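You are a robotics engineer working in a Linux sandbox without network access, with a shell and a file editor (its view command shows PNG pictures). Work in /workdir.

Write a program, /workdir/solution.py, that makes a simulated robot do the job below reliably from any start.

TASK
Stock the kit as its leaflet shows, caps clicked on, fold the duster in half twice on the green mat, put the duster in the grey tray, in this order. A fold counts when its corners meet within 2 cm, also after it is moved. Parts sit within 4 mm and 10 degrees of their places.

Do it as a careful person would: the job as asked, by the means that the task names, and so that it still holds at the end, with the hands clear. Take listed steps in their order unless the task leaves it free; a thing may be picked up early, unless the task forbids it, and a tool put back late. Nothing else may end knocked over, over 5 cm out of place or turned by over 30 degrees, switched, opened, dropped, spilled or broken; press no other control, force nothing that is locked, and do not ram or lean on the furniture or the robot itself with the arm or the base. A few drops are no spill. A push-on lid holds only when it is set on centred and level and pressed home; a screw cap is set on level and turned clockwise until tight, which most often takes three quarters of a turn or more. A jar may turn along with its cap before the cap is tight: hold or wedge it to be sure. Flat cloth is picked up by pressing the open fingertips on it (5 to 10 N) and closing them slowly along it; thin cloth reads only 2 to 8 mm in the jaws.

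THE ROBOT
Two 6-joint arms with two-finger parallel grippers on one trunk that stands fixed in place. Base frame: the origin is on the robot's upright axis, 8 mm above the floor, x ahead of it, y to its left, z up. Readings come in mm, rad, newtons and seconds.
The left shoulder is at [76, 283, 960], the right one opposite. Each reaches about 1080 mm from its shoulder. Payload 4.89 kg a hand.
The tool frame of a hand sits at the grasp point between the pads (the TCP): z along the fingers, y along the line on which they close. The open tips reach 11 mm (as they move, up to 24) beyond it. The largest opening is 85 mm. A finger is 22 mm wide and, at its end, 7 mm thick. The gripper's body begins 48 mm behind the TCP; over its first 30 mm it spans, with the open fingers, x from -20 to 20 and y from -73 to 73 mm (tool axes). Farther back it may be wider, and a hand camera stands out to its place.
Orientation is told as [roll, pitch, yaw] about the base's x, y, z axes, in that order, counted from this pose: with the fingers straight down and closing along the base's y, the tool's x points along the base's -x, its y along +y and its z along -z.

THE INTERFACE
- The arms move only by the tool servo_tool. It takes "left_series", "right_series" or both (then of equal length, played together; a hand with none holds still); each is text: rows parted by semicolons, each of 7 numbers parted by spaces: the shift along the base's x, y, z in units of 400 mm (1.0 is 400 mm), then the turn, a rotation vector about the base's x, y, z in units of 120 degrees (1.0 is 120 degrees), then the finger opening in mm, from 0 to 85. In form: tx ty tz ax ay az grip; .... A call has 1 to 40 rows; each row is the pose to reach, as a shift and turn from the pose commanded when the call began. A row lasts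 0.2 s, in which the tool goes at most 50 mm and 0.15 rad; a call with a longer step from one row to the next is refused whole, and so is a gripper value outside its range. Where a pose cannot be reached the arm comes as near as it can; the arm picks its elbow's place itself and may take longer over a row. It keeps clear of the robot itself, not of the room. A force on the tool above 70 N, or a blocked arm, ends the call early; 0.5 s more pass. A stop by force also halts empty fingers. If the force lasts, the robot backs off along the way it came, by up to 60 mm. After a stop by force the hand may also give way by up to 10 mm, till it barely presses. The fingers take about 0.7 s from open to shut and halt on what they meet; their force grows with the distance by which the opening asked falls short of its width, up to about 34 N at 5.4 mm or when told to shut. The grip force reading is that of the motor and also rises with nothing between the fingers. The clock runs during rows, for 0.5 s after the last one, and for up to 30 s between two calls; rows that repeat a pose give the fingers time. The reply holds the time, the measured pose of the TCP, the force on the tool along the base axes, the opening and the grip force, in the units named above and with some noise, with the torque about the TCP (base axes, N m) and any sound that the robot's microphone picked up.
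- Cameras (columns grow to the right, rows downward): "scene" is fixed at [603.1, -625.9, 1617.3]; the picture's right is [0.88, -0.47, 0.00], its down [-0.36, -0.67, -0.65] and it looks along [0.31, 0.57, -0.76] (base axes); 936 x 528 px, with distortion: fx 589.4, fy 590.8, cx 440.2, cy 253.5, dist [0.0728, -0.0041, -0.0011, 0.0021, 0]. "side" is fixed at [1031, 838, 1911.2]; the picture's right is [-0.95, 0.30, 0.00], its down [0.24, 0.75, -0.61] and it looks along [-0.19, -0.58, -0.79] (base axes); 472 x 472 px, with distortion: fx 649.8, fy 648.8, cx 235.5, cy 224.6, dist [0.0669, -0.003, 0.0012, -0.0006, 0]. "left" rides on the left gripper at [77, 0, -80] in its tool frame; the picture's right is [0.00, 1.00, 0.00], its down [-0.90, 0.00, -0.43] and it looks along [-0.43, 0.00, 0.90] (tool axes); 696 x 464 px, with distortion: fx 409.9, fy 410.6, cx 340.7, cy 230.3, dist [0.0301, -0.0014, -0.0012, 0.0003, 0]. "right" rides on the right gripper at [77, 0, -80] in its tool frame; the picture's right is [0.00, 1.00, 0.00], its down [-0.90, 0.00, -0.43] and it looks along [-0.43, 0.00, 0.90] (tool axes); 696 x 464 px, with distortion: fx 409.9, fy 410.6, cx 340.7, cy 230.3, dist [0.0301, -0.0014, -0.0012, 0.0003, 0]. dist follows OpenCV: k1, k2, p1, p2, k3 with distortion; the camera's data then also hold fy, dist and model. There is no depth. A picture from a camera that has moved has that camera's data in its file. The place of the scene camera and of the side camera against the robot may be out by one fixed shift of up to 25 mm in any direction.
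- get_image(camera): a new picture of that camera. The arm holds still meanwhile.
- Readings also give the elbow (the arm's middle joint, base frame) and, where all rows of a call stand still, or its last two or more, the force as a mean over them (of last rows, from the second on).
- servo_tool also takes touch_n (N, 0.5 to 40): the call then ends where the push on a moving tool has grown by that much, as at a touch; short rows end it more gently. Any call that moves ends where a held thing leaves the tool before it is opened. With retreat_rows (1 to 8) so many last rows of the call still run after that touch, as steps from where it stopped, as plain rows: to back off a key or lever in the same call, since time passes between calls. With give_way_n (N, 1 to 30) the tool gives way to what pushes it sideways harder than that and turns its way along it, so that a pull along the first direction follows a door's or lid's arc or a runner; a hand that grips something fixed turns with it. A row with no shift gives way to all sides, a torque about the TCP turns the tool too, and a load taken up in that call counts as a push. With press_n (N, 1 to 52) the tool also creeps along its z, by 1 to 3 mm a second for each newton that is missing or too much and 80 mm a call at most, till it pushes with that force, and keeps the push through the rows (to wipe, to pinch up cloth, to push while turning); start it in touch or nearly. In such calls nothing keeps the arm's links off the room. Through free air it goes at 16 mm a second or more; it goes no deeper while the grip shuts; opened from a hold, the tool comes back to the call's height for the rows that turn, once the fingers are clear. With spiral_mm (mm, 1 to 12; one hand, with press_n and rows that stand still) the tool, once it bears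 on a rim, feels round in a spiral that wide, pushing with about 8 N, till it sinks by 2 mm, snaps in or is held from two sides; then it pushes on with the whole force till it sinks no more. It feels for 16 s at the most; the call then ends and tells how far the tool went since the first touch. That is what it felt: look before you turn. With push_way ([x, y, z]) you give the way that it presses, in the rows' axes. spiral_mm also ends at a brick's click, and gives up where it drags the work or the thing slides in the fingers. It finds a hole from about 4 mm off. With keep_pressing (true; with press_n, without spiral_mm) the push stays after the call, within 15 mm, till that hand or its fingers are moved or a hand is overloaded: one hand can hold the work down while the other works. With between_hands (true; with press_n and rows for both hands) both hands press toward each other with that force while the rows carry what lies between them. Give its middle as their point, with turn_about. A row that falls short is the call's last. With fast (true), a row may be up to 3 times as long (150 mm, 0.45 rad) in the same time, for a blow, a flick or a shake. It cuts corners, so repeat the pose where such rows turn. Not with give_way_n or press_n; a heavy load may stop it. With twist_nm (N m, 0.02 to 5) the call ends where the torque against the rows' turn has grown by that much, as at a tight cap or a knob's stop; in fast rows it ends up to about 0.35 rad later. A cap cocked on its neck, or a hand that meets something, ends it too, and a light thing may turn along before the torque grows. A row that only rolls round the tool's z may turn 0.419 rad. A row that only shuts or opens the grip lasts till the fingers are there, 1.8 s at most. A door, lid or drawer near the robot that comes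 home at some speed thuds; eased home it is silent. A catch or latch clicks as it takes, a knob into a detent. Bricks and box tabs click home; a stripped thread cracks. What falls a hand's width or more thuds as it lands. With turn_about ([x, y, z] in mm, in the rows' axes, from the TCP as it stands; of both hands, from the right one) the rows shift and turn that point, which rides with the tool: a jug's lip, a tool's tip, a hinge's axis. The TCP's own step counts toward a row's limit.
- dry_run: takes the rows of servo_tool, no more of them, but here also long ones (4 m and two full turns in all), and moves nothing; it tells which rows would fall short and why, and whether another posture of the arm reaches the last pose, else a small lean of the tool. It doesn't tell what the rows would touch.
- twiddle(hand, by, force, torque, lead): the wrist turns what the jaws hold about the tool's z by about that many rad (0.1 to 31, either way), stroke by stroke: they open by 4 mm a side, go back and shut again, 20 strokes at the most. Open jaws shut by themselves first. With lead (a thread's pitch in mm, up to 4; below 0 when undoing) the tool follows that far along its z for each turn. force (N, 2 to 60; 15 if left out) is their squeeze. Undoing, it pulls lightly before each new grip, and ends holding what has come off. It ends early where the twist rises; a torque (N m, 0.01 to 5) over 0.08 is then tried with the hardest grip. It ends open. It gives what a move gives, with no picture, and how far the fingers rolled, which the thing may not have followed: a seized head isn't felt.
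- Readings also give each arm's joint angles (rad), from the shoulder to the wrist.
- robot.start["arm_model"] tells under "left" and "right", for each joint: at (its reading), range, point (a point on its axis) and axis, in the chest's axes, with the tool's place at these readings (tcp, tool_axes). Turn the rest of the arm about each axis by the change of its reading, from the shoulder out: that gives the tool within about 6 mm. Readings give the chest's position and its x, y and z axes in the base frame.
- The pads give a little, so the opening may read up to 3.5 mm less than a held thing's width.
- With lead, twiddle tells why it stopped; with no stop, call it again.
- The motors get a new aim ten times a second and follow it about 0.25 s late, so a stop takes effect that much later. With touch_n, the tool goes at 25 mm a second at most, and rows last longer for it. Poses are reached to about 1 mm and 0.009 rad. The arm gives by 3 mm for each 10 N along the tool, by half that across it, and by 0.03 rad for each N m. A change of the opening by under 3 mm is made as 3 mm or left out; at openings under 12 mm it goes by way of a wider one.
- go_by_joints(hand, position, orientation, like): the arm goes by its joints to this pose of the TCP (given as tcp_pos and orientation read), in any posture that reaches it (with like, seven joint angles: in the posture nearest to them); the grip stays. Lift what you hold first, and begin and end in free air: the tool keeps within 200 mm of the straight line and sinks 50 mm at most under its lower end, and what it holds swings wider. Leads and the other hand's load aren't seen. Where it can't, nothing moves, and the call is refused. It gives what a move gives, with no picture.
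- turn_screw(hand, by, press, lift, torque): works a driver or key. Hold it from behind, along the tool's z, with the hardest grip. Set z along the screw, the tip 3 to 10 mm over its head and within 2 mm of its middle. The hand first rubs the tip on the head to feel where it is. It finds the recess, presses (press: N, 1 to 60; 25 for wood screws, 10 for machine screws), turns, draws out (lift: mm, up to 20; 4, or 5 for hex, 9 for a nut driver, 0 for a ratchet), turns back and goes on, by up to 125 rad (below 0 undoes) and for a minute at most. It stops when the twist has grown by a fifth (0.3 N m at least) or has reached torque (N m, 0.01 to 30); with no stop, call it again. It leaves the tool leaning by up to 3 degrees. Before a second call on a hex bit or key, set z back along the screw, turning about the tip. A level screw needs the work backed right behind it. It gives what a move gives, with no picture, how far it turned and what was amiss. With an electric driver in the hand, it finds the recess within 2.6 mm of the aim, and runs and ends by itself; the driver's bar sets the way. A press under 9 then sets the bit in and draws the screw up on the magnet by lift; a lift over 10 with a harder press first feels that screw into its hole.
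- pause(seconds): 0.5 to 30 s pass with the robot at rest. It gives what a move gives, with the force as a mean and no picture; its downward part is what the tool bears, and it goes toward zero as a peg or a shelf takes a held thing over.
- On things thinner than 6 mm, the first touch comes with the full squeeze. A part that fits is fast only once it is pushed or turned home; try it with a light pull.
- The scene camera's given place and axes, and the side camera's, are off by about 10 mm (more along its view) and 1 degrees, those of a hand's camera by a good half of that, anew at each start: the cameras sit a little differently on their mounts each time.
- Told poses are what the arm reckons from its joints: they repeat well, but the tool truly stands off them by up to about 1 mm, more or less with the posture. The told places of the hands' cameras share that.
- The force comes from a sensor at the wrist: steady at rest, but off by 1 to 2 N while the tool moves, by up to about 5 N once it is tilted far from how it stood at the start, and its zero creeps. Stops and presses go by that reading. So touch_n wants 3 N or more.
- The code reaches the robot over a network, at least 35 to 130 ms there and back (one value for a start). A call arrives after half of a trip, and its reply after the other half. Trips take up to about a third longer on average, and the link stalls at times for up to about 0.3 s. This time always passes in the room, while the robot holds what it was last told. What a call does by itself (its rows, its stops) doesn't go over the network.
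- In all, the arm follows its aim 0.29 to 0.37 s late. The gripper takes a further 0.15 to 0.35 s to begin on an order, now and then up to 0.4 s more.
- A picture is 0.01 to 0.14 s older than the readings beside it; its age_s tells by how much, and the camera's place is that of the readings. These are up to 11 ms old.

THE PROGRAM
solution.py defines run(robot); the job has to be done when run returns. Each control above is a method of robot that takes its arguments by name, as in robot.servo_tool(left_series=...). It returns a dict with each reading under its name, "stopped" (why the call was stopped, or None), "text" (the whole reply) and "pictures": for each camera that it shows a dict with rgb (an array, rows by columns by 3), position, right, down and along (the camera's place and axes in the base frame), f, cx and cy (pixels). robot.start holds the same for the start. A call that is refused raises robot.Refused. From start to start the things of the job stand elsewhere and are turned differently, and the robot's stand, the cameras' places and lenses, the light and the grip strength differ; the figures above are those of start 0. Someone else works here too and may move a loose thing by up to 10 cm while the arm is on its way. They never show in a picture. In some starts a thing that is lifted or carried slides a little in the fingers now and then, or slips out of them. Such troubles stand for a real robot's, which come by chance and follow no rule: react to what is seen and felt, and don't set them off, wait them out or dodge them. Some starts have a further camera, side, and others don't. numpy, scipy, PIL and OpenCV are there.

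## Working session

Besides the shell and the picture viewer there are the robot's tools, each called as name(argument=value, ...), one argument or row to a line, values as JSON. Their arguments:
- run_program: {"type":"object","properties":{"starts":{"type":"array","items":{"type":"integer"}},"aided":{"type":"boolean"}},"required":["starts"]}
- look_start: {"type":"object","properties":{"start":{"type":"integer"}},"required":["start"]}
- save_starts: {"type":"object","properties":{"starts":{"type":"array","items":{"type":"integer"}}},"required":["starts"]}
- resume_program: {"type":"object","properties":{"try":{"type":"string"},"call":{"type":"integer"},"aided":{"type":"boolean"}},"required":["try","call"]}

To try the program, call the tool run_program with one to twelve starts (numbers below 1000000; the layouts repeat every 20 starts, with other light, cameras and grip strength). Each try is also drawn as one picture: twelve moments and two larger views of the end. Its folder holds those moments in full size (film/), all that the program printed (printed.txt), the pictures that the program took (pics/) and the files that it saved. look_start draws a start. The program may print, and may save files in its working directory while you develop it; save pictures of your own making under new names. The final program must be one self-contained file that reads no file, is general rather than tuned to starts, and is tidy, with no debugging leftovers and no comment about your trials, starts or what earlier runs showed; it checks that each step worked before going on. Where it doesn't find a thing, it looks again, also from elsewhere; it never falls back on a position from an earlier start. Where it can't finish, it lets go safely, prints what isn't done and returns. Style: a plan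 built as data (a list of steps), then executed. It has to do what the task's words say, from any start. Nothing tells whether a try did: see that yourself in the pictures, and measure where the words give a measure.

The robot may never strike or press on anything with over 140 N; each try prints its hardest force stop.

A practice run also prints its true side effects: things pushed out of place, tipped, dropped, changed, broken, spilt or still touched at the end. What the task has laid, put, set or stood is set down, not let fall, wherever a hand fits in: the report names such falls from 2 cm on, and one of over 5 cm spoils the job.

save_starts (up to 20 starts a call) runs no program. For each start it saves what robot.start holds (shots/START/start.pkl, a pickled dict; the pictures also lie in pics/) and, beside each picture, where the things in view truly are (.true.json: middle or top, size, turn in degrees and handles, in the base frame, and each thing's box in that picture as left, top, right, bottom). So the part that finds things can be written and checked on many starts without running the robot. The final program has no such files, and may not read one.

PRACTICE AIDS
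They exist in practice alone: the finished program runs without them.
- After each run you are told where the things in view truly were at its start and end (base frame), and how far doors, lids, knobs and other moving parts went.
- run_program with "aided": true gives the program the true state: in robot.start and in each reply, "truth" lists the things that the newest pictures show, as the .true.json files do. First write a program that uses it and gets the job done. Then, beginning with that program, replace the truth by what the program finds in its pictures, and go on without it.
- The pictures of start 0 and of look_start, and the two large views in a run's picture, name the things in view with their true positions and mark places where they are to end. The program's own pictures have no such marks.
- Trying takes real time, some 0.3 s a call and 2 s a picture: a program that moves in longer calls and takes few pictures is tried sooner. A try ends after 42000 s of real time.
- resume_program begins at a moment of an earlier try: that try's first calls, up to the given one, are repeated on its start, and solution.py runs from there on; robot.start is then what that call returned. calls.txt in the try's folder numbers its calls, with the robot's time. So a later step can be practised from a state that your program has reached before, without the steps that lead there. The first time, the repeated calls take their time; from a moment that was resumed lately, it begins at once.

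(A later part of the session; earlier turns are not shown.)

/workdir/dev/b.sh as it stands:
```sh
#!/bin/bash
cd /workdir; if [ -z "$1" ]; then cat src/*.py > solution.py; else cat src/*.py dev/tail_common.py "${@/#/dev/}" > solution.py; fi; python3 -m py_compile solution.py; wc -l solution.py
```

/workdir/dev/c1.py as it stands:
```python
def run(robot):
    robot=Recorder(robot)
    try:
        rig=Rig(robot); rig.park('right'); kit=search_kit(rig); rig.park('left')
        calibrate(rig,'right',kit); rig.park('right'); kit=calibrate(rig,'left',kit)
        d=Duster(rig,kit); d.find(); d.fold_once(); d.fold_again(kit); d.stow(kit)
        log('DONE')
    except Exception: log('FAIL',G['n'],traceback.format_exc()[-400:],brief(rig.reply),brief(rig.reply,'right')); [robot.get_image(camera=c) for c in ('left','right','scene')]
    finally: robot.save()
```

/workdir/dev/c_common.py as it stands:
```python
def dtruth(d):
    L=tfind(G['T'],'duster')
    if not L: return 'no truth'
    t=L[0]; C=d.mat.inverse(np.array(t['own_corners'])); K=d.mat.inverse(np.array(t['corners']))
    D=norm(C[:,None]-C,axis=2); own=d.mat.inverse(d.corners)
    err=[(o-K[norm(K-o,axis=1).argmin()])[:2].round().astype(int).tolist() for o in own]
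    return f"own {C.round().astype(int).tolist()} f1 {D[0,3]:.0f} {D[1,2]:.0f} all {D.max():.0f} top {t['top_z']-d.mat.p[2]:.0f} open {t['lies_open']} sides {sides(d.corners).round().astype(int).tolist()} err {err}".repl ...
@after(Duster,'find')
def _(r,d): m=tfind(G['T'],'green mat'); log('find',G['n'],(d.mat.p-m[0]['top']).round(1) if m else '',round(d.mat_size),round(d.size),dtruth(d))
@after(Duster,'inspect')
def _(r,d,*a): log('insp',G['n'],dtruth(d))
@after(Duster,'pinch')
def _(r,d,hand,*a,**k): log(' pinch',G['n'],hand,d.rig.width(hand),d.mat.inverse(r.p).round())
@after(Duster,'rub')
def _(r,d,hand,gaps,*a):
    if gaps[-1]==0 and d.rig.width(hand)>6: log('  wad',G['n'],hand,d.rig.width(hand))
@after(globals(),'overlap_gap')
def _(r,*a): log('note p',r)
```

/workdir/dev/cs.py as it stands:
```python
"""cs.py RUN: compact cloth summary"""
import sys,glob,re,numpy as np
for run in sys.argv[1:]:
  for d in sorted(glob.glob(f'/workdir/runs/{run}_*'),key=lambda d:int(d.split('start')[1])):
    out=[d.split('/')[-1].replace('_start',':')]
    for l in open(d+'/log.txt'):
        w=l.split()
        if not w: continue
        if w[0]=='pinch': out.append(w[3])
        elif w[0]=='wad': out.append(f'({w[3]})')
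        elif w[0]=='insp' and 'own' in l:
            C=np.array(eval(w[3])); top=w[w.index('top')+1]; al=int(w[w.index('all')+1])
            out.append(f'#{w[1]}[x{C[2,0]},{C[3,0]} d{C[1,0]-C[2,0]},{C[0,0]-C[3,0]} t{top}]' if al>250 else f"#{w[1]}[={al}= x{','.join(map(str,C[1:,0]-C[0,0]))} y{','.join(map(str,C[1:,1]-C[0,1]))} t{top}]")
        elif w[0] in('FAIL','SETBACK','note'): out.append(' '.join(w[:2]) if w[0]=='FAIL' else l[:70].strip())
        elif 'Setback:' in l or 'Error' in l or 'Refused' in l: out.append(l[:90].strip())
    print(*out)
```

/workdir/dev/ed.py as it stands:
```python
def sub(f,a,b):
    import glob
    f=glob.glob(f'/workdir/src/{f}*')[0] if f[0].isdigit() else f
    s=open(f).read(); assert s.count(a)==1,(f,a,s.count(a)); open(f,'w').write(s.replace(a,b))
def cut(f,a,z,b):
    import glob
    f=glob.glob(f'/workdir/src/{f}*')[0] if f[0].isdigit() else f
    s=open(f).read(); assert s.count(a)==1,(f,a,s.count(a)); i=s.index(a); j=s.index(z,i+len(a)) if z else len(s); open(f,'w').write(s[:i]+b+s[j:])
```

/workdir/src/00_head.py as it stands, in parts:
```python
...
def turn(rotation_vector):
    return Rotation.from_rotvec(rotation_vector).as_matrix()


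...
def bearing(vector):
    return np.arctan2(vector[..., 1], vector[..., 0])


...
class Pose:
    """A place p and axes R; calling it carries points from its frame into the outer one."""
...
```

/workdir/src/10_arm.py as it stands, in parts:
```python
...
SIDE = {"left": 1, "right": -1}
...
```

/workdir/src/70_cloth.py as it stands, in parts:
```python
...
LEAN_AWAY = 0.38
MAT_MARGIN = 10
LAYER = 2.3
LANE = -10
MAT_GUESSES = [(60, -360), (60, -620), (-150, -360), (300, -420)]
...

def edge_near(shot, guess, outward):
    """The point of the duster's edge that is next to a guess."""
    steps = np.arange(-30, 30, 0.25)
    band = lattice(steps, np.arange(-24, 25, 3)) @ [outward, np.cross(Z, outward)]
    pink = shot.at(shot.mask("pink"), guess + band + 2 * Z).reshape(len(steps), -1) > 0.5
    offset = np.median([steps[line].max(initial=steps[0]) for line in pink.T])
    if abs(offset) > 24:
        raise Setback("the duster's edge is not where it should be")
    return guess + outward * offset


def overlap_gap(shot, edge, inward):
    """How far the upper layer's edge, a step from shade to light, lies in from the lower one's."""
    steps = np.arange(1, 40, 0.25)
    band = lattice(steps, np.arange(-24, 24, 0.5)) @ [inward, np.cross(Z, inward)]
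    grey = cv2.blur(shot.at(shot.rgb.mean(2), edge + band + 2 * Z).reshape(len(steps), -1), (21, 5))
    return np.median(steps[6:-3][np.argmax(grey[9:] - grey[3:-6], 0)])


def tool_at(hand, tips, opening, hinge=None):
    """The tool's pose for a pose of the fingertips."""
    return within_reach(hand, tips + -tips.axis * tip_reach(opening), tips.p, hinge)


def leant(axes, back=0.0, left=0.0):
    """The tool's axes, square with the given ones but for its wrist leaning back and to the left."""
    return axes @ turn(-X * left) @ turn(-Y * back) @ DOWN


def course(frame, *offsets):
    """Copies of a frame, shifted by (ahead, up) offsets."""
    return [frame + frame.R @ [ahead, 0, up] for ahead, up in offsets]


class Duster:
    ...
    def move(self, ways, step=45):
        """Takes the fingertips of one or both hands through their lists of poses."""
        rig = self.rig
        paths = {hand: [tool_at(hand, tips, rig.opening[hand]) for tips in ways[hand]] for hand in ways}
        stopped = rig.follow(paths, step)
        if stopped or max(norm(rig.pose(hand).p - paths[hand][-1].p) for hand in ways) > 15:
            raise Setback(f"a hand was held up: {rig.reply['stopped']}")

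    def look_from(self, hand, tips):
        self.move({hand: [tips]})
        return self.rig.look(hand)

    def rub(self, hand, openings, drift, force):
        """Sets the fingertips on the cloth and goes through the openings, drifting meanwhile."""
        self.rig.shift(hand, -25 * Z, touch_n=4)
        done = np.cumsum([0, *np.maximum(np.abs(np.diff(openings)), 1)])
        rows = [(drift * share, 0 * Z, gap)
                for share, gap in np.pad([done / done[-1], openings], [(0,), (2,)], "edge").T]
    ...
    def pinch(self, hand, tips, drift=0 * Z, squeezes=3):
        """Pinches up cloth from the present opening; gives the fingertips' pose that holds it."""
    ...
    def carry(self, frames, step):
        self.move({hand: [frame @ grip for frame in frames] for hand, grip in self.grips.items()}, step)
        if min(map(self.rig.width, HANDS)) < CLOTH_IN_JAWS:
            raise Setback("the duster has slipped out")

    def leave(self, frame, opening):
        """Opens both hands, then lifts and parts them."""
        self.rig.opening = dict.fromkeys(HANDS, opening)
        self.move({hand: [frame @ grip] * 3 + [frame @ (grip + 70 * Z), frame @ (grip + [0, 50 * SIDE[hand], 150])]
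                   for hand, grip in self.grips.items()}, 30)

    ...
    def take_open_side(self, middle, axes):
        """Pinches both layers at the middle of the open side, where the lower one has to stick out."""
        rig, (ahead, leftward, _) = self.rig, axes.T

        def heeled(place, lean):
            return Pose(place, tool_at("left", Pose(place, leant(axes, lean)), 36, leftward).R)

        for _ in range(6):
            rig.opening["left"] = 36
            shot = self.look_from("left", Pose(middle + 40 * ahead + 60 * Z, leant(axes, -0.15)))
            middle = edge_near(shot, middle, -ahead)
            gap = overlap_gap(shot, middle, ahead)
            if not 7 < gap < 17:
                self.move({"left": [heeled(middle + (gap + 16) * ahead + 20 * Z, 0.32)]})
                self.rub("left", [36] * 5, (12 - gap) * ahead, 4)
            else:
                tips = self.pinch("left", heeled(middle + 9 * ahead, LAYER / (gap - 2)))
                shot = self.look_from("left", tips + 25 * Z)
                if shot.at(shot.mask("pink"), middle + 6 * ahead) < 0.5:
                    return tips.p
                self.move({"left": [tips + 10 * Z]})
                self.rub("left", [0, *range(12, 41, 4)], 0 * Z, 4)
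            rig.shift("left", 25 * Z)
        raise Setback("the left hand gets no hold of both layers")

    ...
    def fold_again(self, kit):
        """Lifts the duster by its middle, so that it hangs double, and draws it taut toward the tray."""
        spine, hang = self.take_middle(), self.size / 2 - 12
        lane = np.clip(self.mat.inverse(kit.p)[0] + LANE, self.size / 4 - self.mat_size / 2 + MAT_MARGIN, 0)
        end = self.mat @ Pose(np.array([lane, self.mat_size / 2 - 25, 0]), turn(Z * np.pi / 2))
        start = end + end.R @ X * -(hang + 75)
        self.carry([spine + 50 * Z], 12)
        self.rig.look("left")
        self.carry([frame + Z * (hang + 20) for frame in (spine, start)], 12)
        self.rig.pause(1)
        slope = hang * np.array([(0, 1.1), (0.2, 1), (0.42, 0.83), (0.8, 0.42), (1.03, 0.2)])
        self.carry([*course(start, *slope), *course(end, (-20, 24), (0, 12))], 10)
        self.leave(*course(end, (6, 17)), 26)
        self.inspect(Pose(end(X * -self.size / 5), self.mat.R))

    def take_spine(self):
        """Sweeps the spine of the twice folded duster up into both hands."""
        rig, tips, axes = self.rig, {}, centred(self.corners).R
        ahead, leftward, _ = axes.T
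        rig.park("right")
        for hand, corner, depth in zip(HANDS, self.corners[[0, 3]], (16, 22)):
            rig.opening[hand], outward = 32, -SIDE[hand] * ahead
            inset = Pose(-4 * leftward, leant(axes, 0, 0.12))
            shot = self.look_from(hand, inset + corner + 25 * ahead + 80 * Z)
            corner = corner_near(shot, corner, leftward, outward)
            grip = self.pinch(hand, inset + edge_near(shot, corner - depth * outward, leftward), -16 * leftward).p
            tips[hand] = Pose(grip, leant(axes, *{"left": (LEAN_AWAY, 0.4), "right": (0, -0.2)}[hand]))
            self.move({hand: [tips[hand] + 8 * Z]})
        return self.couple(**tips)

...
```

```bash
cd /workdir/dev && python3 - <<'E'
from ed import *
cut('70','        rig, (ahead, leftward, _) = self.rig, axes.T\n','                shot = self.look_from("left", tips + 25','''        rig = self.rig
        for _ in range(6):
            rig.opening["left"], (ahead, leftward, _) = 36, axes.T
            shot = self.look_from("left", Pose(middle + 40 * ahead + 60 * Z, leant(axes, -0.15)))
            left, right = (edge_near(shot, middle + side * leftward, -ahead, 9) for side in (15, -15))
            middle, along = (left + right) / 2, turn(Z * (bearing(left - right) - np.pi / 2))
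            gap = overlap_gap(shot, middle, ahead)
            lean = np.interp(gap, (9, 15), (0.27, 0.2))
            tips = Pose(middle + 10 * ahead, tool_at("left", Pose(middle, leant(along, lean)), 36, leftward).R)
            if not 9 < gap < 19:
                self.move({"left": [tips + (gap + 6) * ahead + 20 * Z]})
                self.rub("left", [36] * 5, (14 - gap) * ahead, 4)
            else:
                self.pinch("left", tips)
''')
sub('70','LAYER = 2.3\n','')
sub('70','P1=48','P1=50')
sub('70','def edge_near(shot, guess, outward):','def edge_near(shot, guess, outward, reach=24):')
sub('70','np.arange(-24, 25, 3)) @ [outward','np.linspace(-reach, reach, 17)) @ [outward')
sub('70','self.mat_size / 2 - 25, 0]','self.mat_size / 2 - 35, 0]')
sub('70','''        self.leave(*course(end, (6, 17)), 26)
''','''        if UNROLL(self):
            self.grips["left"] = Pose(0 * Z, turn(-Y * 0.55)) @ self.grips["left"]
            self.carry(course(end, (0, 12)), 10)
        self.leave(*course(end, (6, 15)), 26)
''')
sub('70','= 32, -SIDE[hand] * ahead','= 28, -SIDE[hand] * ahead')
sub('70','Pose(-4 * leftward, leant(axes, 0, 0.12))','Pose(-7 * leftward, leant(axes, 0, 0.3))')
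sub('70','-16 * leftward).p','-14 * leftward).p')
sub('70','(LEAN_AWAY, 0.4), "right": (0, -0.2)','(LEAN_AWAY, 0.35), "right": (0, -0.1)')
E
echo "UNROLL=lambda d:d.mat.p[1]>-200" >> c_common.py
./b.sh c_common.py c1.py
```

```text
1542 solution.py
```

run_program(
  starts=[5,10,15,18,0,17],
  aided=true,
)

```text
start 5: the program ran to its end; ended at 255 s after 123 calls; force stops 0; side effects: none; picture: runs/043_start5/film.png
truly, at the start (base frame, mm): contact cleaner bottle middle [393.0, 719.0, 774.0], turned 56.0 degrees; screen cleaner bottle middle [656.0, 662.0, 774.0], turned -172.0 degrees; swab tube middle [569.0, 651.0, 774.0], turned 145.0 degrees; soft brush middle [552.0, 573.0, 792.0], turned -75.0 degrees; brass brush middle [610.0, 588.0, 792.0], turned -75.0 degrees; contact pen middle [668.0, 604.0, 789.0], turned -75.0 degrees; bottle cap middle [373.0, 446.0, 743.0], turned 172.0 degrees; bottle cap middle [611.0, 733.0, 743.0], turned 28.0 degrees; bottle cap middle [478.0, 615.0, 743.0], turned -98.0 degrees; pen cap middle [445.0, 561.0, 743.0], turned 56.0 degrees; duster middle [699.0, 55.0, 736.0], its own corners [[478.0, 130.0, 736.0], [616.0, -167.0, 735.0], [915.0, -14.0, 735.0], [786.0, 258.0, 735.0]], 97% lying open; green mat top [690.0, 63.0, 734.0], turned -76.0 degrees; grey tray top [542.0, 397.0, 738.0], turned -76.0 degrees; brush holder middle [610.0, 588.0, 748.0], turned -75.0 degrees; cleaning kit middle [574.0, 405.0, 754.0], turned -76.0 degrees; small microphone middle [357.0, 779.0, 749.0], turned -79.0 degrees
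truly, at the end (base frame, mm): contact cleaner bottle middle [393.0, 719.0, 774.0], turned 56.0 degrees; screen cleaner bottle middle [656.0, 662.0, 774.0], turned -172.0 degrees; swab tube middle [569.0, 651.0, 774.0], turned 145.0 degrees; soft brush middle [552.0, 573.0, 792.0], turned -75.0 degrees; brass brush middle [610.0, 588.0, 792.0], turned -75.0 degrees; contact pen middle [668.0, 604.0, 789.0], turned -75.0 degrees; bottle cap middle [373.0, 446.0, 743.0], turned 172.0 degrees; bottle cap middle [611.0, 733.0, 743.0], turned 28.0 degrees; bottle cap middle [478.0, 615.0, 743.0], turned -98.0 degrees; pen cap middle [445.0, 561.0, 743.0], turned 56.0 degrees; duster middle [532.0, 391.0, 742.0], its own corners [[478.0, 295.0, 739.0], [476.0, 294.0, 744.0], [479.0, 293.0, 742.0], [477.0, 294.0, 741.0]], 25% lying open; green mat top [690.0, 63.0, 734.0], turned -76.0 degrees; grey tray top [542.0, 397.0, 738.0], turned -76.0 degrees; cleaning kit middle [574.0, 405.0, 754.0], turned -76.0 degrees; brush holder middle [610.0, 588.0, 748.0], turned -75.0 degrees; cleaning kit leaflet middle [850.0, 560.0, 867.0], turned -76.0 degrees

start 10: the program ran to its end; ended at 244 s after 119 calls; force stops 0; side effects: none; picture: runs/043_start10/film.png
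truly, at the start (base frame, mm): contact cleaner bottle middle [713.0, 219.0, 785.0], turned 66.0 degrees; screen cleaner bottle middle [917.0, 216.0, 785.0], turned -80.0 degrees; swab tube middle [872.0, 149.0, 785.0], turned -129.0 degrees; soft brush middle [765.0, 110.0, 803.0], turned -106.0 degrees; brass brush middle [823.0, 93.0, 803.0], turned -106.0 degrees; contact pen middle [880.0, 76.0, 800.0], turned -106.0 degrees; bottle cap middle [650.0, 214.0, 754.0], turned 172.0 degrees; bottle cap middle [638.0, 115.0, 754.0], turned -44.0 degrees; bottle cap middle [586.0, 118.0, 754.0], turned -67.0 degrees; pen cap middle [565.0, -3.0, 754.0], turned 73.0 degrees; duster middle [700.0, -451.0, 747.0], its own corners [[545.0, -277.0, 747.0], [518.0, -603.0, 746.0], [853.0, -618.0, 746.0], [876.0, -317.0, 746.0]], 96% lying open; green mat top [695.0, -442.0, 745.0], turned -102.0 degrees; grey tray top [708.0, -77.0, 749.0], turned -102.0 degrees; cleaning kit middle [739.0, -84.0, 765.0], turned -102.0 degrees; small microphone middle [708.0, 348.0, 760.0], turned -105.0 degrees; brush holder middle [823.0, 93.0, 759.0], turned -106.0 degrees
truly, at the end (base frame, mm): contact cleaner bottle middle [713.0, 219.0, 785.0], turned 66.0 degrees; screen cleaner bottle middle [917.0, 216.0, 785.0], turned -80.0 degrees; swab tube middle [872.0, 149.0, 785.0], turned -129.0 degrees; soft brush middle [765.0, 110.0, 803.0], turned -106.0 degrees; brass brush middle [823.0, 93.0, 803.0], turned -106.0 degrees; contact pen middle [880.0, 76.0, 800.0], turned -106.0 degrees; bottle cap middle [650.0, 214.0, 754.0], turned 172.0 degrees; bottle cap middle [638.0, 115.0, 754.0], turned -44.0 degrees; bottle cap middle [586.0, 118.0, 754.0], turned -67.0 degrees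; pen cap middle [565.0, -3.0, 754.0], turned 73.0 degrees; duster middle [701.0, -96.0, 753.0], its own corners [[618.0, -169.0, 750.0], [608.0, -138.0, 755.0], [616.0, -175.0, 761.0], [620.0, -176.0, 758.0]], 27% lying open; green mat top [695.0, -442.0, 745.0], turned -102.0 degrees; grey tray top [708.0, -77.0, 749.0], turned -102.0 degrees; cleaning kit middle [739.0, -84.0, 765.0], turned -102.0 degrees; brush holder middle [823.0, 93.0, 759.0], turned -106.0 degrees; cleaning kit leaflet middle [1099.0, -158.0, 878.0], turned -102.0 degrees

start 15: the program ran to its end; ended at 281 s after 128 calls; force stops 0; side effects: none; picture: runs/043_start15/film.png
truly, at the start (base frame, mm): contact cleaner bottle middle [660.0, 254.0, 767.0], turned -4.0 degrees; screen cleaner bottle middle [595.0, 168.0, 767.0], turned -52.0 degrees; swab tube middle [739.0, 215.0, 767.0], turned 67.0 degrees; soft brush middle [807.0, 264.0, 785.0], turned -89.0 degrees; brass brush middle [867.0, 266.0, 785.0], turned -89.0 degrees; contact pen middle [927.0, 267.0, 782.0], turned -89.0 degrees; bottle cap middle [644.0, 346.0, 736.0], turned 113.0 degrees; bottle cap middle [711.0, 392.0, 736.0], turned 151.0 degrees; bottle cap middle [785.0, 397.0, 736.0], turned -122.0 degrees; pen cap middle [999.0, 341.0, 736.0], turned -83.0 degrees; duster middle [907.0, -286.0, 729.0], its own corners [[698.0, -183.0, 729.0], [795.0, -496.0, 728.0], [1112.0, -384.0, 728.0], [1020.0, -97.0, 728.0]], 96% lying open; green mat top [896.0, -303.0, 727.0], turned -82.0 degrees; grey tray top [780.0, 44.0, 731.0], turned -82.0 degrees; small microphone middle [632.0, 442.0, 742.0], turned -85.0 degrees; spare battery pack middle [600.0, 559.0, 770.0], turned -82.0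 degrees; cleaning kit middle [812.0, 49.0, 747.0], turned -82.0 degrees
truly, at the end (base frame, mm): contact cleaner bottle middle [660.0, 254.0, 767.0], turned -4.0 degrees; screen cleaner bottle middle [595.0, 168.0, 767.0], turned -52.0 degrees; swab tube middle [739.0, 215.0, 767.0], turned 67.0 degrees; soft brush middle [807.0, 264.0, 785.0], turned -89.0 degrees; brass brush middle [867.0, 266.0, 785.0], turned -89.0 degrees; contact pen middle [927.0, 267.0, 782.0], turned -89.0 degrees; bottle cap middle [644.0, 346.0, 736.0], turned 113.0 degrees; bottle cap middle [711.0, 392.0, 736.0], turned 151.0 degrees; bottle cap middle [785.0, 397.0, 736.0], turned -122.0 degrees; pen cap middle [999.0, 341.0, 736.0], turned -83.0 degrees; duster middle [771.0, 32.0, 735.0], its own corners [[705.0, -56.0, 732.0], [705.0, -58.0, 737.0], [706.0, -59.0, 735.0], [712.0, -59.0, 733.0]], 26% lying open; green mat top [896.0, -303.0, 727.0], turned -82.0 degrees; grey tray top [780.0, 44.0, 731.0], turned -82.0 degrees; cleaning kit middle [812.0, 49.0, 747.0], turned -82.0 degrees; spare battery pack middle [651.0, 566.0, 770.0], turned -82.0 degrees; brush holder middle [867.0, 266.0, 741.0], turned -89.0 degrees

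start 18: the program ran to its end; ended at 238 s after 115 calls; force stops 0; side effects: kit cloth is still touched; picture: runs/043_start18/film.png
truly, at the start (base frame, mm): contact cleaner bottle middle [480.0, 579.0, 784.0], turned 156.0 degrees; screen cleaner bottle middle [450.0, 515.0, 784.0], turned 2.0 degrees; swab tube middle [609.0, 621.0, 784.0], turned -115.0 degrees; soft brush middle [535.0, 520.0, 802.0], turned -93.0 degrees; brass brush middle [595.0, 517.0, 802.0], turned -93.0 degrees; contact pen middle [655.0, 514.0, 799.0], turned -93.0 degrees; bottle cap middle [356.0, 443.0, 753.0], turned 29.0 degrees; bottle cap middle [484.0, 643.0, 753.0], turned -59.0 degrees; bottle cap middle [719.0, 586.0, 753.0], turned 130.0 degrees; pen cap middle [746.0, 483.0, 753.0], turned 56.0 degrees; duster middle [649.0, -11.0, 746.0], its own corners [[436.0, 83.0, 746.0], [546.0, -225.0, 745.0], [858.0, -100.0, 745.0], [755.0, 183.0, 745.0]], 96% lying open; green mat top [645.0, -25.0, 744.0], turned -81.0 degrees; grey tray top [522.0, 319.0, 748.0], turned -81.0 degrees; brush holder middle [595.0, 517.0, 758.0], turned -93.0 degrees; small microphone middle [475.0, 732.0, 759.0], turned -79.0 degrees; small microphone middle [586.0, 751.0, 759.0], turned -77.0 degrees
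truly, at the end (base frame, mm): contact cleaner bottle middle [480.0, 579.0, 784.0], turned 156.0 degrees; screen cleaner bottle middle [450.0, 515.0, 784.0], turned 2.0 degrees; swab tube middle [609.0, 621.0, 784.0], turned -115.0 degrees; soft brush middle [535.0, 520.0, 802.0], turned -93.0 degrees; brass brush middle [595.0, 517.0, 802.0], turned -93.0 degrees; contact pen middle [655.0, 514.0, 799.0], turned -93.0 degrees; bottle cap middle [356.0, 443.0, 753.0], turned 29.0 degrees; bottle cap middle [484.0, 643.0, 753.0], turned -59.0 degrees; bottle cap middle [719.0, 586.0, 753.0], turned 130.0 degrees; pen cap middle [746.0, 483.0, 753.0], turned 56.0 degrees; duster middle [493.0, 242.0, 770.0], its own corners [[414.0, 230.0, 792.0], [424.0, 223.0, 773.0], [439.0, 145.0, 745.0], [465.0, 120.0, 745.0]], 26% lying open; green mat top [645.0, -25.0, 744.0], turned -81.0 degrees; grey tray top [522.0, 319.0, 748.0], turned -81.0 degrees; cleaning kit middle [553.0, 325.0, 764.0], turned -81.0 degrees; brush holder middle [595.0, 517.0, 758.0], turned -93.0 degrees; cleaning kit leaflet middle [899.0, 416.0, 876.0], turned -80.0 degrees

start 0: the program ran to its end; ended at 265 s after 125 calls; force stops 0; side effects: none; picture: runs/043_start0/film.png
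truly, at the start (base frame, mm): contact cleaner bottle middle [867.0, 388.0, 767.0], turned -110.0 degrees; screen cleaner bottle middle [700.0, 399.0, 767.0], turned 166.0 degrees; swab tube middle [634.0, 312.0, 767.0], turned -170.0 degrees; soft brush middle [887.0, 308.0, 785.0], turned -92.0 degrees; brass brush middle [947.0, 306.0, 785.0], turned -92.0 degrees; contact pen middle [1007.0, 304.0, 782.0], turned -92.0 degrees; bottle cap middle [629.0, 193.0, 736.0], turned 13.0 degrees; bottle cap middle [672.0, 468.0, 736.0], turned 161.0 degrees; bottle cap middle [738.0, 324.0, 736.0], turned 155.0 degrees; pen cap middle [684.0, 312.0, 736.0], turned -120.0 degrees; duster middle [854.0, -247.0, 729.0], its own corners [[657.0, -123.0, 729.0], [721.0, -444.0, 728.0], [1047.0, -366.0, 728.0], [986.0, -71.0, 728.0]], 97% lying open; green mat top [854.0, -247.0, 727.0], turned -89.0 degrees; grey tray top [781.0, 111.0, 731.0], turned -89.0 degrees; small microphone middle [683.0, 525.0, 741.0], turned -92.0 degrees; spare battery pack middle [665.0, 644.0, 770.0], turned -89.0 degrees; small microphone middle [795.0, 527.0, 741.0], turned -87.0 degrees
truly, at the end (base frame, mm): contact cleaner bottle middle [867.0, 388.0, 767.0], turned -110.0 degrees; screen cleaner bottle middle [700.0, 399.0, 767.0], turned 166.0 degrees; swab tube middle [634.0, 312.0, 767.0], turned -170.0 degrees; soft brush middle [887.0, 308.0, 785.0], turned -92.0 degrees; brass brush middle [947.0, 306.0, 785.0], turned -92.0 degrees; contact pen middle [1007.0, 304.0, 782.0], turned -92.0 degrees; bottle cap middle [629.0, 193.0, 736.0], turned 13.0 degrees; bottle cap middle [672.0, 468.0, 736.0], turned 161.0 degrees; bottle cap middle [738.0, 324.0, 736.0], turned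 155.0 degrees; pen cap middle [684.0, 312.0, 736.0], turned -120.0 degrees; duster middle [772.0, 108.0, 734.0], its own corners [[701.0, 23.0, 732.0], [692.0, 36.0, 737.0], [700.0, 22.0, 735.0], [700.0, 23.0, 733.0]], 26% lying open; green mat top [854.0, -247.0, 727.0], turned -89.0 degrees; grey tray top [781.0, 111.0, 731.0], turned -89.0 degrees; cleaning kit middle [814.0, 112.0, 747.0], turned -89.0 degrees; spare battery pack middle [665.0, 644.0, 770.0], turned -89.0 degrees; brush holder middle [947.0, 306.0, 741.0], turned -92.0 degrees

start 17: the program ran to its end; ended at 250 s after 120 calls; force stops 0; side effects: none; picture: runs/043_start17/film.png
truly, at the start (base frame, mm): contact cleaner bottle middle [819.0, 448.0, 768.0], turned 18.0 degrees; screen cleaner bottle middle [956.0, 474.0, 768.0], turned 2.0 degrees; swab tube middle [872.0, 442.0, 768.0], turned 104.0 degrees; soft brush middle [790.0, 350.0, 786.0], turned -88.0 degrees; brass brush middle [850.0, 352.0, 786.0], turned -88.0 degrees; contact pen middle [910.0, 354.0, 783.0], turned -88.0 degrees; bottle cap middle [926.0, 416.0, 737.0], turned 106.0 degrees; bottle cap middle [618.0, 326.0, 737.0], turned -22.0 degrees; bottle cap middle [767.0, 438.0, 737.0], turned 22.0 degrees; pen cap middle [715.0, 354.0, 737.0], turned -30.0 degrees; duster middle [820.0, -191.0, 730.0], its own corners [[625.0, -66.0, 730.0], [686.0, -387.0, 729.0], [1013.0, -311.0, 729.0], [954.0, -15.0, 729.0]], 97% lying open; green mat top [821.0, -191.0, 728.0], turned -89.0 degrees; grey tray top [751.0, 168.0, 732.0], turned -89.0 degrees; small microphone middle [655.0, 582.0, 742.0], turned -92.0 degrees; brush holder middle [850.0, 352.0, 742.0], turned -88.0 degrees;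 small microphone middle [767.0, 584.0, 742.0], turned -87.0 degrees
truly, at the end (base frame, mm): contact cleaner bottle middle [819.0, 448.0, 768.0], turned 18.0 degrees; screen cleaner bottle middle [956.0, 474.0, 768.0], turned 2.0 degrees; swab tube middle [872.0, 442.0, 768.0], turned 104.0 degrees; soft brush middle [790.0, 350.0, 786.0], turned -88.0 degrees; brass brush middle [850.0, 352.0, 786.0], turned -88.0 degrees; contact pen middle [910.0, 354.0, 783.0], turned -88.0 degrees; bottle cap middle [926.0, 416.0, 737.0], turned 106.0 degrees; bottle cap middle [618.0, 326.0, 737.0], turned -22.0 degrees; bottle cap middle [767.0, 438.0, 737.0], turned 22.0 degrees; pen cap middle [715.0, 354.0, 737.0], turned -30.0 degrees; duster middle [743.0, 157.0, 735.0], its own corners [[667.0, 77.0, 733.0], [669.0, 74.0, 738.0], [668.0, 73.0, 736.0], [670.0, 75.0, 734.0]], 26% lying open; green mat top [821.0, -191.0, 728.0], turned -89.0 degrees; grey tray top [751.0, 168.0, 732.0], turned -89.0 degrees; cleaning kit middle [783.0, 169.0, 748.0], turned -89.0 degrees; brush holder middle [850.0, 352.0, 742.0], turned -88.0 degrees; spare battery pack middle [637.0, 701.0, 771.0], turned -89.0 degrees
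```

```bash
cd /workdir/dev; python3 cs.py 043; python3 t23.py 043
```

```text
043:0 2.7 3.1 #64[x-203,-201 d4,1 t11] note p 13.25 4.0 4.0 #95[=8= x-1,2,3 y-6,-7,-7 t14] (6.3) (6.7) 4.4 4.0 #125[=17= x-8,-1,-1 y13,-1,0 t23]
043:5 2.7 2.7 #64[x-206,-203 d2,2 t13] note p 10.5 3.6 2.0 #96[=12= x-3,1,-2 y-9,-11,-9 t26] (6.8) 4.8 3.6 #123[=5= x-2,0,-1 y0,-2,0 t25]
043:10 2.7 2.7 #64[x-203,-202 d24,4 t29] note p 16.125 3.6 (6.9) 6.9 #95[=10= x1,-4,1 y-3,-9,-9 t22] 2.7 3.9 #119[=40= x-17,-1,3 y29,-6,-6 t26]
043:15 2.4 2.7 #64[x-202,-190 d4,-12 t17] note p 10.5 4.9 (7.6) 7.6 #95[=13= x-1,-1,9 y-8,-11,-9 t19] (7.3) (6.5) (8.4) 5.9 4.3 #128[=8= x0,1,7 y-2,-3,-4 t21]
043:17 2.8 2.8 #64[x-199,-202 d1,5 t13] note p 10.0 3.6 (6.8) 6.8 #96[=9= x1,-2,4 y-6,-8,-5 t17] 4.8 4.0 #120[=6= x2,1,3 y-3,-4,-2 t22]
043:18 2.6 2.6 #64[x-202,-202 d-7,6 t21] note p 16.0 2.3 (6.9) 6.9 #96[=80= x16,57,65 y-3,-55,-41 t37] 2.3 1.3 FAIL 112 <run_path>.Setback: the duster has slipped out
043:0   0.22 L in 10.5 top  3.2 moved b 11 t 11 | R in 10.5 top  1.5 moved b 14 t 15 w 4.0 4.0 x -204.0
043:10  0.20 L in  9.5 top  7.0 moved b 10 t 12 | R in  9.2 top  6.8 moved b 12 t 13 w 3.6 3.6 x -204.0
043:15  0.30 L in 10.5 top  0.0 moved b 10 t 14 | R in 10.2 top -0.2 moved b  8 t 11 w 4.9 4.9 x -202.0
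043:17  0.25 L in  9.8 top  1.2 moved b  8 t 12 | R in 10.0 top -1.5 moved b 10 t 12 w 3.6 3.6 x -200.0
043:18  0.19 L in 10.2 top  8.8 moved b 13 t 13 | R in 10.2 top  4.0 moved b 10 t 17 w 2.3 2.3 x -202.0
043:5   0.25 L in 10.2 top  0.8 moved b 12 t 14 | R in 10.5 top -1.0 moved b 12 t 13 w 3.6 3.6 x -203.0
```

```bash
cd /workdir && wc -l src/*.py && cat src/70_cloth.py
```

```text
   96 src/00_head.py
  176 src/10_arm.py
  134 src/20_vision.py
  102 src/30_kit.py
  155 src/40_parts.py
  197 src/50_plan.py
  314 src/60_bench.py
  284 src/70_cloth.py
 1458 total
# -------------------------------------------------------------------------------- the duster

LEAN_AWAY = 0.38
MAT_MARGIN = 10
LANE = -10
MAT_GUESSES = [(60, -360), (60, -620), (-150, -360), (300, -420)]
CLOTH_IN_JAWS, WAD_IN_JAWS = 0.8, 6


def patch_corners(shots, frame, colour):
    """The near left, near right, far right and far left corner of the largest patch of a colour."""
    span = np.arange(-360, 360, 1.5)
    grid = lattice(span, span, [3])
    views = np.array([shot.at(shot.mask(colour), frame(grid)) for shot in shots])
    inside = ((views > 0.5).any(0) & ~(views < 0.5).any(0)).reshape(len(span), -1)
    inside = opened(inside, 1)
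    _, labels, stats, _ = cv2.connectedComponentsWithStats(cv2.dilate(np.uint8(inside), disc(8)))
    if stats[1:, 4].max(initial=0) < 4000:
        raise Setback(f"nothing {colour} is to be seen")
    points = grid[(inside & (labels == 1 + stats[1:, 4].argmax())).ravel()] * LEVEL
    angle = (cv2.minAreaRect(np.float32(points[:, :2]))[2] + 45) % 90 - 45
    diagonals = toward(np.radians(angle + np.array([135, 225, 315, 45])))
    return frame(points[np.argmax(points @ diagonals.T, 0)])


def sides(corners):
    """The lengths of the near, right, far and left side."""
    return norm(corners - np.roll(corners, -1, 0), axis=1)


def centred(corners):
    """The frame in the middle of four corners, with x from the near side to the far one."""
    ahead, leftward = np.array([[-1, -1, 1, 1], [1, -1, -1, 1]]) @ corners
    return Pose(corners.mean(0), turn(Z * bearing(ahead + np.cross(leftward, Z))))


def corner_near(shot, guess, outward, sideways):
    """The duster's corner close to a guess, given the ways out across its two edges."""
    span, ways = np.arange(-45, 46), np.array([outward, sideways])
    grid = lattice(span, span)
    pink = shot.at(shot.mask("pink"), guess + grid @ ways + 3 * Z) > 0.5
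    corner = grid[opened(pink.reshape(len(span), -1), 1).ravel()].max(0, initial=span[0])
    if np.abs(corner).max() > 36:
        raise Setback("the duster's corner is not where it should be")
    return guess + corner @ ways


def edge_near(shot, guess, outward, reach=24):
    """The point of the duster's edge that is next to a guess."""
    steps = np.arange(-30, 30, 0.25)
    band = lattice(steps, np.linspace(-reach, reach, 17)) @ [outward, np.cross(Z, outward)]
    pink = shot.at(shot.mask("pink"), guess + band + 2 * Z).reshape(len(steps), -1) > 0.5
    offset = np.median([steps[line].max(initial=steps[0]) for line in pink.T])
    if abs(offset) > 24:
        raise Setback("the duster's edge is not where it should be")
    return guess + outward * offset


def overlap_gap(shot, edge, inward):
    """How far the upper layer's edge, a step from shade to light, lies in from the lower one's."""
    steps = np.arange(1, 40, 0.25)
    band = lattice(steps, np.arange(-24, 24, 0.5)) @ [inward, np.cross(Z, inward)]
    grey = cv2.blur(shot.at(shot.rgb.mean(2), edge + band + 2 * Z).reshape(len(steps), -1), (21, 5))
    return np.median(steps[6:-3][np.argmax(grey[9:] - grey[3:-6], 0)])


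def tool_at(hand, tips, opening, hinge=None):
    """The tool's pose for a pose of the fingertips."""
    return within_reach(hand, tips + -tips.axis * tip_reach(opening), tips.p, hinge)


def leant(axes, back=0.0, left=0.0):
    """The tool's axes, square with the given ones but for its wrist leaning back and to the left."""
    return axes @ turn(-X * left) @ turn(-Y * back) @ DOWN


def course(frame, *offsets):
    """Copies of a frame, shifted by (ahead, up) offsets."""
    return [frame + frame.R @ [ahead, 0, up] for ahead, up in offsets]


class Duster:
    """The mat and the duster as last seen, and both hands' work on it."""

    def __init__(self, rig, kit):
        self.rig, self.mat = rig, kit
        self.corners = self.size = self.mat_size = None
        self.grips = {}

    def overview(self, frame, offsets, distance):
        """Pictures from above some points along a frame's x."""
        shots = []
        for target in frame(np.outer(offsets, X)):
            side = bearing(frame.R @ X) - bearing(target - SHOULDER["right"])
            self.rig.opening["right"] = OPEN
            self.rig.go("right", self.rig.view_pose("right", target, distance, 0.1, side))
            shots.append(self.rig.look("right"))
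        return shots

    def find(self):
        """Finds the mat and the duster that lies open on it."""
        self.rig.park("left")
        for frame in [self.mat + self.mat.R @ [x, y, 0] for x, y in MAT_GUESSES]:
            with suppress(Setback):
                for _ in range(3):
                    shots = self.overview(frame, (-125, 115), 450)
                    mat, aim = patch_corners(shots, frame, "green"), frame.p
                    frame = centred(mat)
                    if norm(frame.p - aim) < 25:
                        self.corners = patch_corners(shots, frame, "pink")
                        self.mat, self.mat_size = frame, sides(mat).mean()
                        self.size = sides(self.corners).mean()
                        return
        raise Setback("the duster is not to be seen on the mat")

    def inspect(self, frame):
        self.rig.park("left")
        self.corners = patch_corners(self.overview(frame, (-70, 70), 380), frame, "pink")

    def move(self, ways, step=45):
        """Takes the fingertips of one or both hands through their lists of poses."""
        rig = self.rig
        paths = {hand: [tool_at(hand, tips, rig.opening[hand]) for tips in ways[hand]] for hand in ways}
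        stopped = rig.follow(paths, step)
        if stopped or max(norm(rig.pose(hand).p - paths[hand][-1].p) for hand in ways) > 15:
            raise Setback(f"a hand was held up: {rig.reply['stopped']}")

    def look_from(self, hand, tips):
        self.move({hand: [tips]})
        return self.rig.look(hand)

    def rub(self, hand, openings, drift, force):
        """Sets the fingertips on the cloth and goes through the openings, drifting meanwhile."""
        self.rig.shift(hand, -25 * Z, touch_n=4)
        done = np.cumsum([0, *np.maximum(np.abs(np.diff(openings)), 1)])
        rows = [(drift * share, 0 * Z, gap)
                for share, gap in np.pad([done / done[-1], openings], [(0,), (2,)], "edge").T]
        if self.rig.send({hand: rows}, press_n=force, push_way=[0, 0, -1]):
            self.rig.press(hand, force, 3)

    def pinch(self, hand, tips, drift=0 * Z, squeezes=3):
        """Pinches up cloth from the present opening; gives the fingertips' pose that holds it."""
        rig, opening = self.rig, self.rig.opening[hand]
        for force in (7, 9, 10):
            self.move({hand: [tips + 16 * Z]})
            self.rub(hand, [*np.arange(opening, 11, -4), 0], drift, force)
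            for _ in range(squeezes):
                if rig.width(hand) > WAD_IN_JAWS:
                    rig.send({hand: [(Z * up, 0 * Z, gap) for up, gap in ((10, 0), (10, 0), (10, 15))]})
                    self.rub(hand, [15, 0], 0 * Z, force)
            if rig.width(hand) > CLOTH_IN_JAWS:
                return tips + drift
            rig.shift(hand, 25 * Z)
            rig.grip(hand, opening)
        raise Setback(f"the {hand} hand gets no hold of the duster")

    def couple(self, left, right, span=None):
        """Ties both hands, span apart or just taut, to a frame between them with y to the left."""
        frame = Pose((left.p + right.p) / 2, turn(Z * (bearing(left.p - right.p) - np.pi / 2)))
        span = span or norm(left.p - right.p) + 2
        self.grips = {hand: Pose(SIDE[hand] * span / 2 * Y, frame.R.T @ tips.R)
                      for hand, tips in zip(HANDS, (left, right))}
        return frame

    def carry(self, frames, step):
        self.move({hand: [frame @ grip for frame in frames] for hand, grip in self.grips.items()}, step)
        if min(map(self.rig.width, HANDS)) < CLOTH_IN_JAWS:
            raise Setback("the duster has slipped out")

    def leave(self, frame, opening):
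        """Opens both hands, then lifts and parts them."""
        self.rig.opening = dict.fromkeys(HANDS, opening)
        self.move({hand: [frame @ grip] * 3 + [frame @ (grip + 70 * Z), frame @ (grip + [0, 50 * SIDE[hand], 150])]
                   for hand, grip in self.grips.items()}, 30)

    def take_corners(self):
        """Pinches the duster by its two near corners."""
        tips, leftward = {}, unit(self.corners[0] - self.corners[1])
        ahead = np.cross(leftward, Z)
        for hand, corner in zip(HANDS, self.corners):
            self.rig.opening[hand], outward = 40, SIDE[hand] * leftward
            inset = Pose(28 * ahead - 12 * outward, turn(Z * bearing(-outward)) @ DOWN)
            corner = corner_near(self.look_from(hand, inset + corner + 80 * Z), corner, -ahead, outward)
            tips[hand] = self.pinch(hand, inset + corner)
        return self.couple(**tips, span=self.size - 15.5)

    def fold_once(self, P1=50):
        """Lifts the duster by its near corners and lays it down folded, its open side near."""
        rig, scale = self.rig, self.size / 322
        border = self.mat_size / 2 - MAT_MARGIN
        edge = self.mat + self.mat.R @ [-border, border - self.size / 2, 0]
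        self.carry([self.take_corners() + 70 * Z, *course(edge, *scale * np.array([(80, 245), (60, 308)]))], 30)
        self.carry(course(edge, (-40, 308 * scale)), 10)
        rig.pause(2)
        self.carry(course(edge, *scale * np.array([(16, 295), (48, 278), (68, 250), (158, 141), (115, 112), (66, 68)])), 20)
        ahead, leftward, _ = edge.R.T
        below = [corner_near(rig.look(hand), edge(self.grips[hand].p + 12 * SIDE[hand] * Y), -ahead,
                             SIDE[hand] * leftward) for hand in HANDS]
        edge = Pose(np.mean(below, 0), turn(Z * (bearing(below[0] - below[1]) - np.pi / 2)))
        self.carry(course(edge, (P1 + 2, 46), (P1 - 10, 26), (P1 - 9, 15), (P1, 8)), 8)
        for hand in HANDS:
            self.rub(hand, [0, *range(12, 45, 4)], 5 * SIDE[hand] * leftward - 22 * ahead, 4)
        self.leave(*course(edge, (P1 - 22, 6)), 44)
        self.inspect(edge + ahead * self.size / 4)

    def take_open_side(self, middle, axes):
        """Pinches both layers at the middle of the open side, where the lower one has to stick out."""
        rig = self.rig
        for _ in range(6):
            rig.opening["left"], (ahead, leftward, _) = 36, axes.T
            shot = self.look_from("left", Pose(middle + 40 * ahead + 60 * Z, leant(axes, -0.15)))
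            left, right = (edge_near(shot, middle + side * leftward, -ahead, 9) for side in (15, -15))
            middle, along = (left + right) / 2, turn(Z * (bearing(left - right) - np.pi / 2))
            gap = overlap_gap(shot, middle, ahead)
            lean = np.interp(gap, (9, 15), (0.27, 0.2))
            tips = Pose(middle + 10 * ahead, tool_at("left", Pose(middle, leant(along, lean)), 36, leftward).R)
            if not 9 < gap < 19:
                self.move({"left": [tips + (gap + 6) * ahead + 20 * Z]})
                self.rub("left", [36] * 5, (14 - gap) * ahead, 4)
            else:
                self.pinch("left", tips)
                shot = self.look_from("left", tips + 25 * Z)
                if shot.at(shot.mask("pink"), middle + 6 * ahead) < 0.5:
                    return tips.p
                self.move({"left": [tips + 10 * Z]})
                self.rub("left", [0, *range(12, 41, 4)], 0 * Z, 4)
            rig.shift("left", 25 * Z)
        raise Setback("the left hand gets no hold of both layers")

    def take_middle(self):
        """Pinches both layers of the once folded duster half way along its two long sides."""
        rig, axes = self.rig, centred(self.corners).R
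        (ahead, leftward, _), (near, far) = axes.T, self.corners.reshape(2, 2, 3).mean(1)
        rig.park("right")
        near = self.take_open_side(near, axes)
        aside = tool_at("left", Pose(near, leant(axes, LEAN_AWAY)), 36, leftward).R
        self.move({"left": [Pose(near + 7 * Z, aside)]})
        rig.opening["right"] = 36
        shot = self.look_from("right", Pose(far + 40 * ahead + 70 * Z, leant(axes)))
        right = self.pinch("right", Pose(edge_near(shot, far, ahead) - ahead, leant(axes)), squeezes=0)
        return self.couple(Pose(near, turn(-ahead * 0.55) @ aside), right)

    def fold_again(self, kit):
        """Lifts the duster by its middle, so that it hangs double, and draws it taut toward the tray."""
        spine, hang = self.take_middle(), self.size / 2 - 12
        lane = np.clip(self.mat.inverse(kit.p)[0] + LANE, self.size / 4 - self.mat_size / 2 + MAT_MARGIN, 0)
        end = self.mat @ Pose(np.array([lane, self.mat_size / 2 - 35, 0]), turn(Z * np.pi / 2))
        start = end + end.R @ X * -(hang + 75)
        self.carry([spine + 50 * Z], 12)
        self.rig.look("left")
        self.carry([frame + Z * (hang + 20) for frame in (spine, start)], 12)
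        self.rig.pause(1)
        slope = hang * np.array([(0, 1.1), (0.2, 1), (0.42, 0.83), (0.8, 0.42), (1.03, 0.2)])
        self.carry([*course(start, *slope), *course(end, (-20, 24), (0, 12))], 10)
        if UNROLL(self):
            self.grips["left"] = Pose(0 * Z, turn(-Y * 0.55)) @ self.grips["left"]
            self.carry(course(end, (0, 12)), 10)
        self.leave(*course(end, (6, 15)), 26)
        self.inspect(Pose(end(X * -self.size / 5), self.mat.R))

    def take_spine(self):
        """Sweeps the spine of the twice folded duster up into both hands."""
        rig, tips, axes = self.rig, {}, centred(self.corners).R
        ahead, leftward, _ = axes.T
        rig.park("right")
        for hand, corner, depth in zip(HANDS, self.corners[[0, 3]], (16, 22)):
            rig.opening[hand], outward = 28, -SIDE[hand] * ahead
            inset = Pose(-7 * leftward, leant(axes, 0, 0.3))
            shot = self.look_from(hand, inset + corner + 25 * ahead + 80 * Z)
            corner = corner_near(shot, corner, leftward, outward)
            grip = self.pinch(hand, inset + edge_near(shot, corner - depth * outward, leftward), -14 * leftward).p
            tips[hand] = Pose(grip, leant(axes, *{"left": (LEAN_AWAY, 0.35), "right": (0, -0.1)}[hand]))
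            self.move({hand: [tips[hand] + 8 * Z]})
        return self.couple(**tips)

    def stow(self, kit):
        """Draws the folded duster by its spine over the tray's rim and lays it down inside."""
        spine = self.take_spine()
        lane = kit @ Pose(np.array([LANE, 0, TRAY_FLOOR]), turn(Z * np.pi / 2))
        self.carry([*course(spine, (15, 25)), *course(lane, (-130, 55), (-50, 55), (25, 30), (52, 14))], 12)
        self.leave(*course(lane, (60, 17)), 30)
        self.inspect(kit)
```

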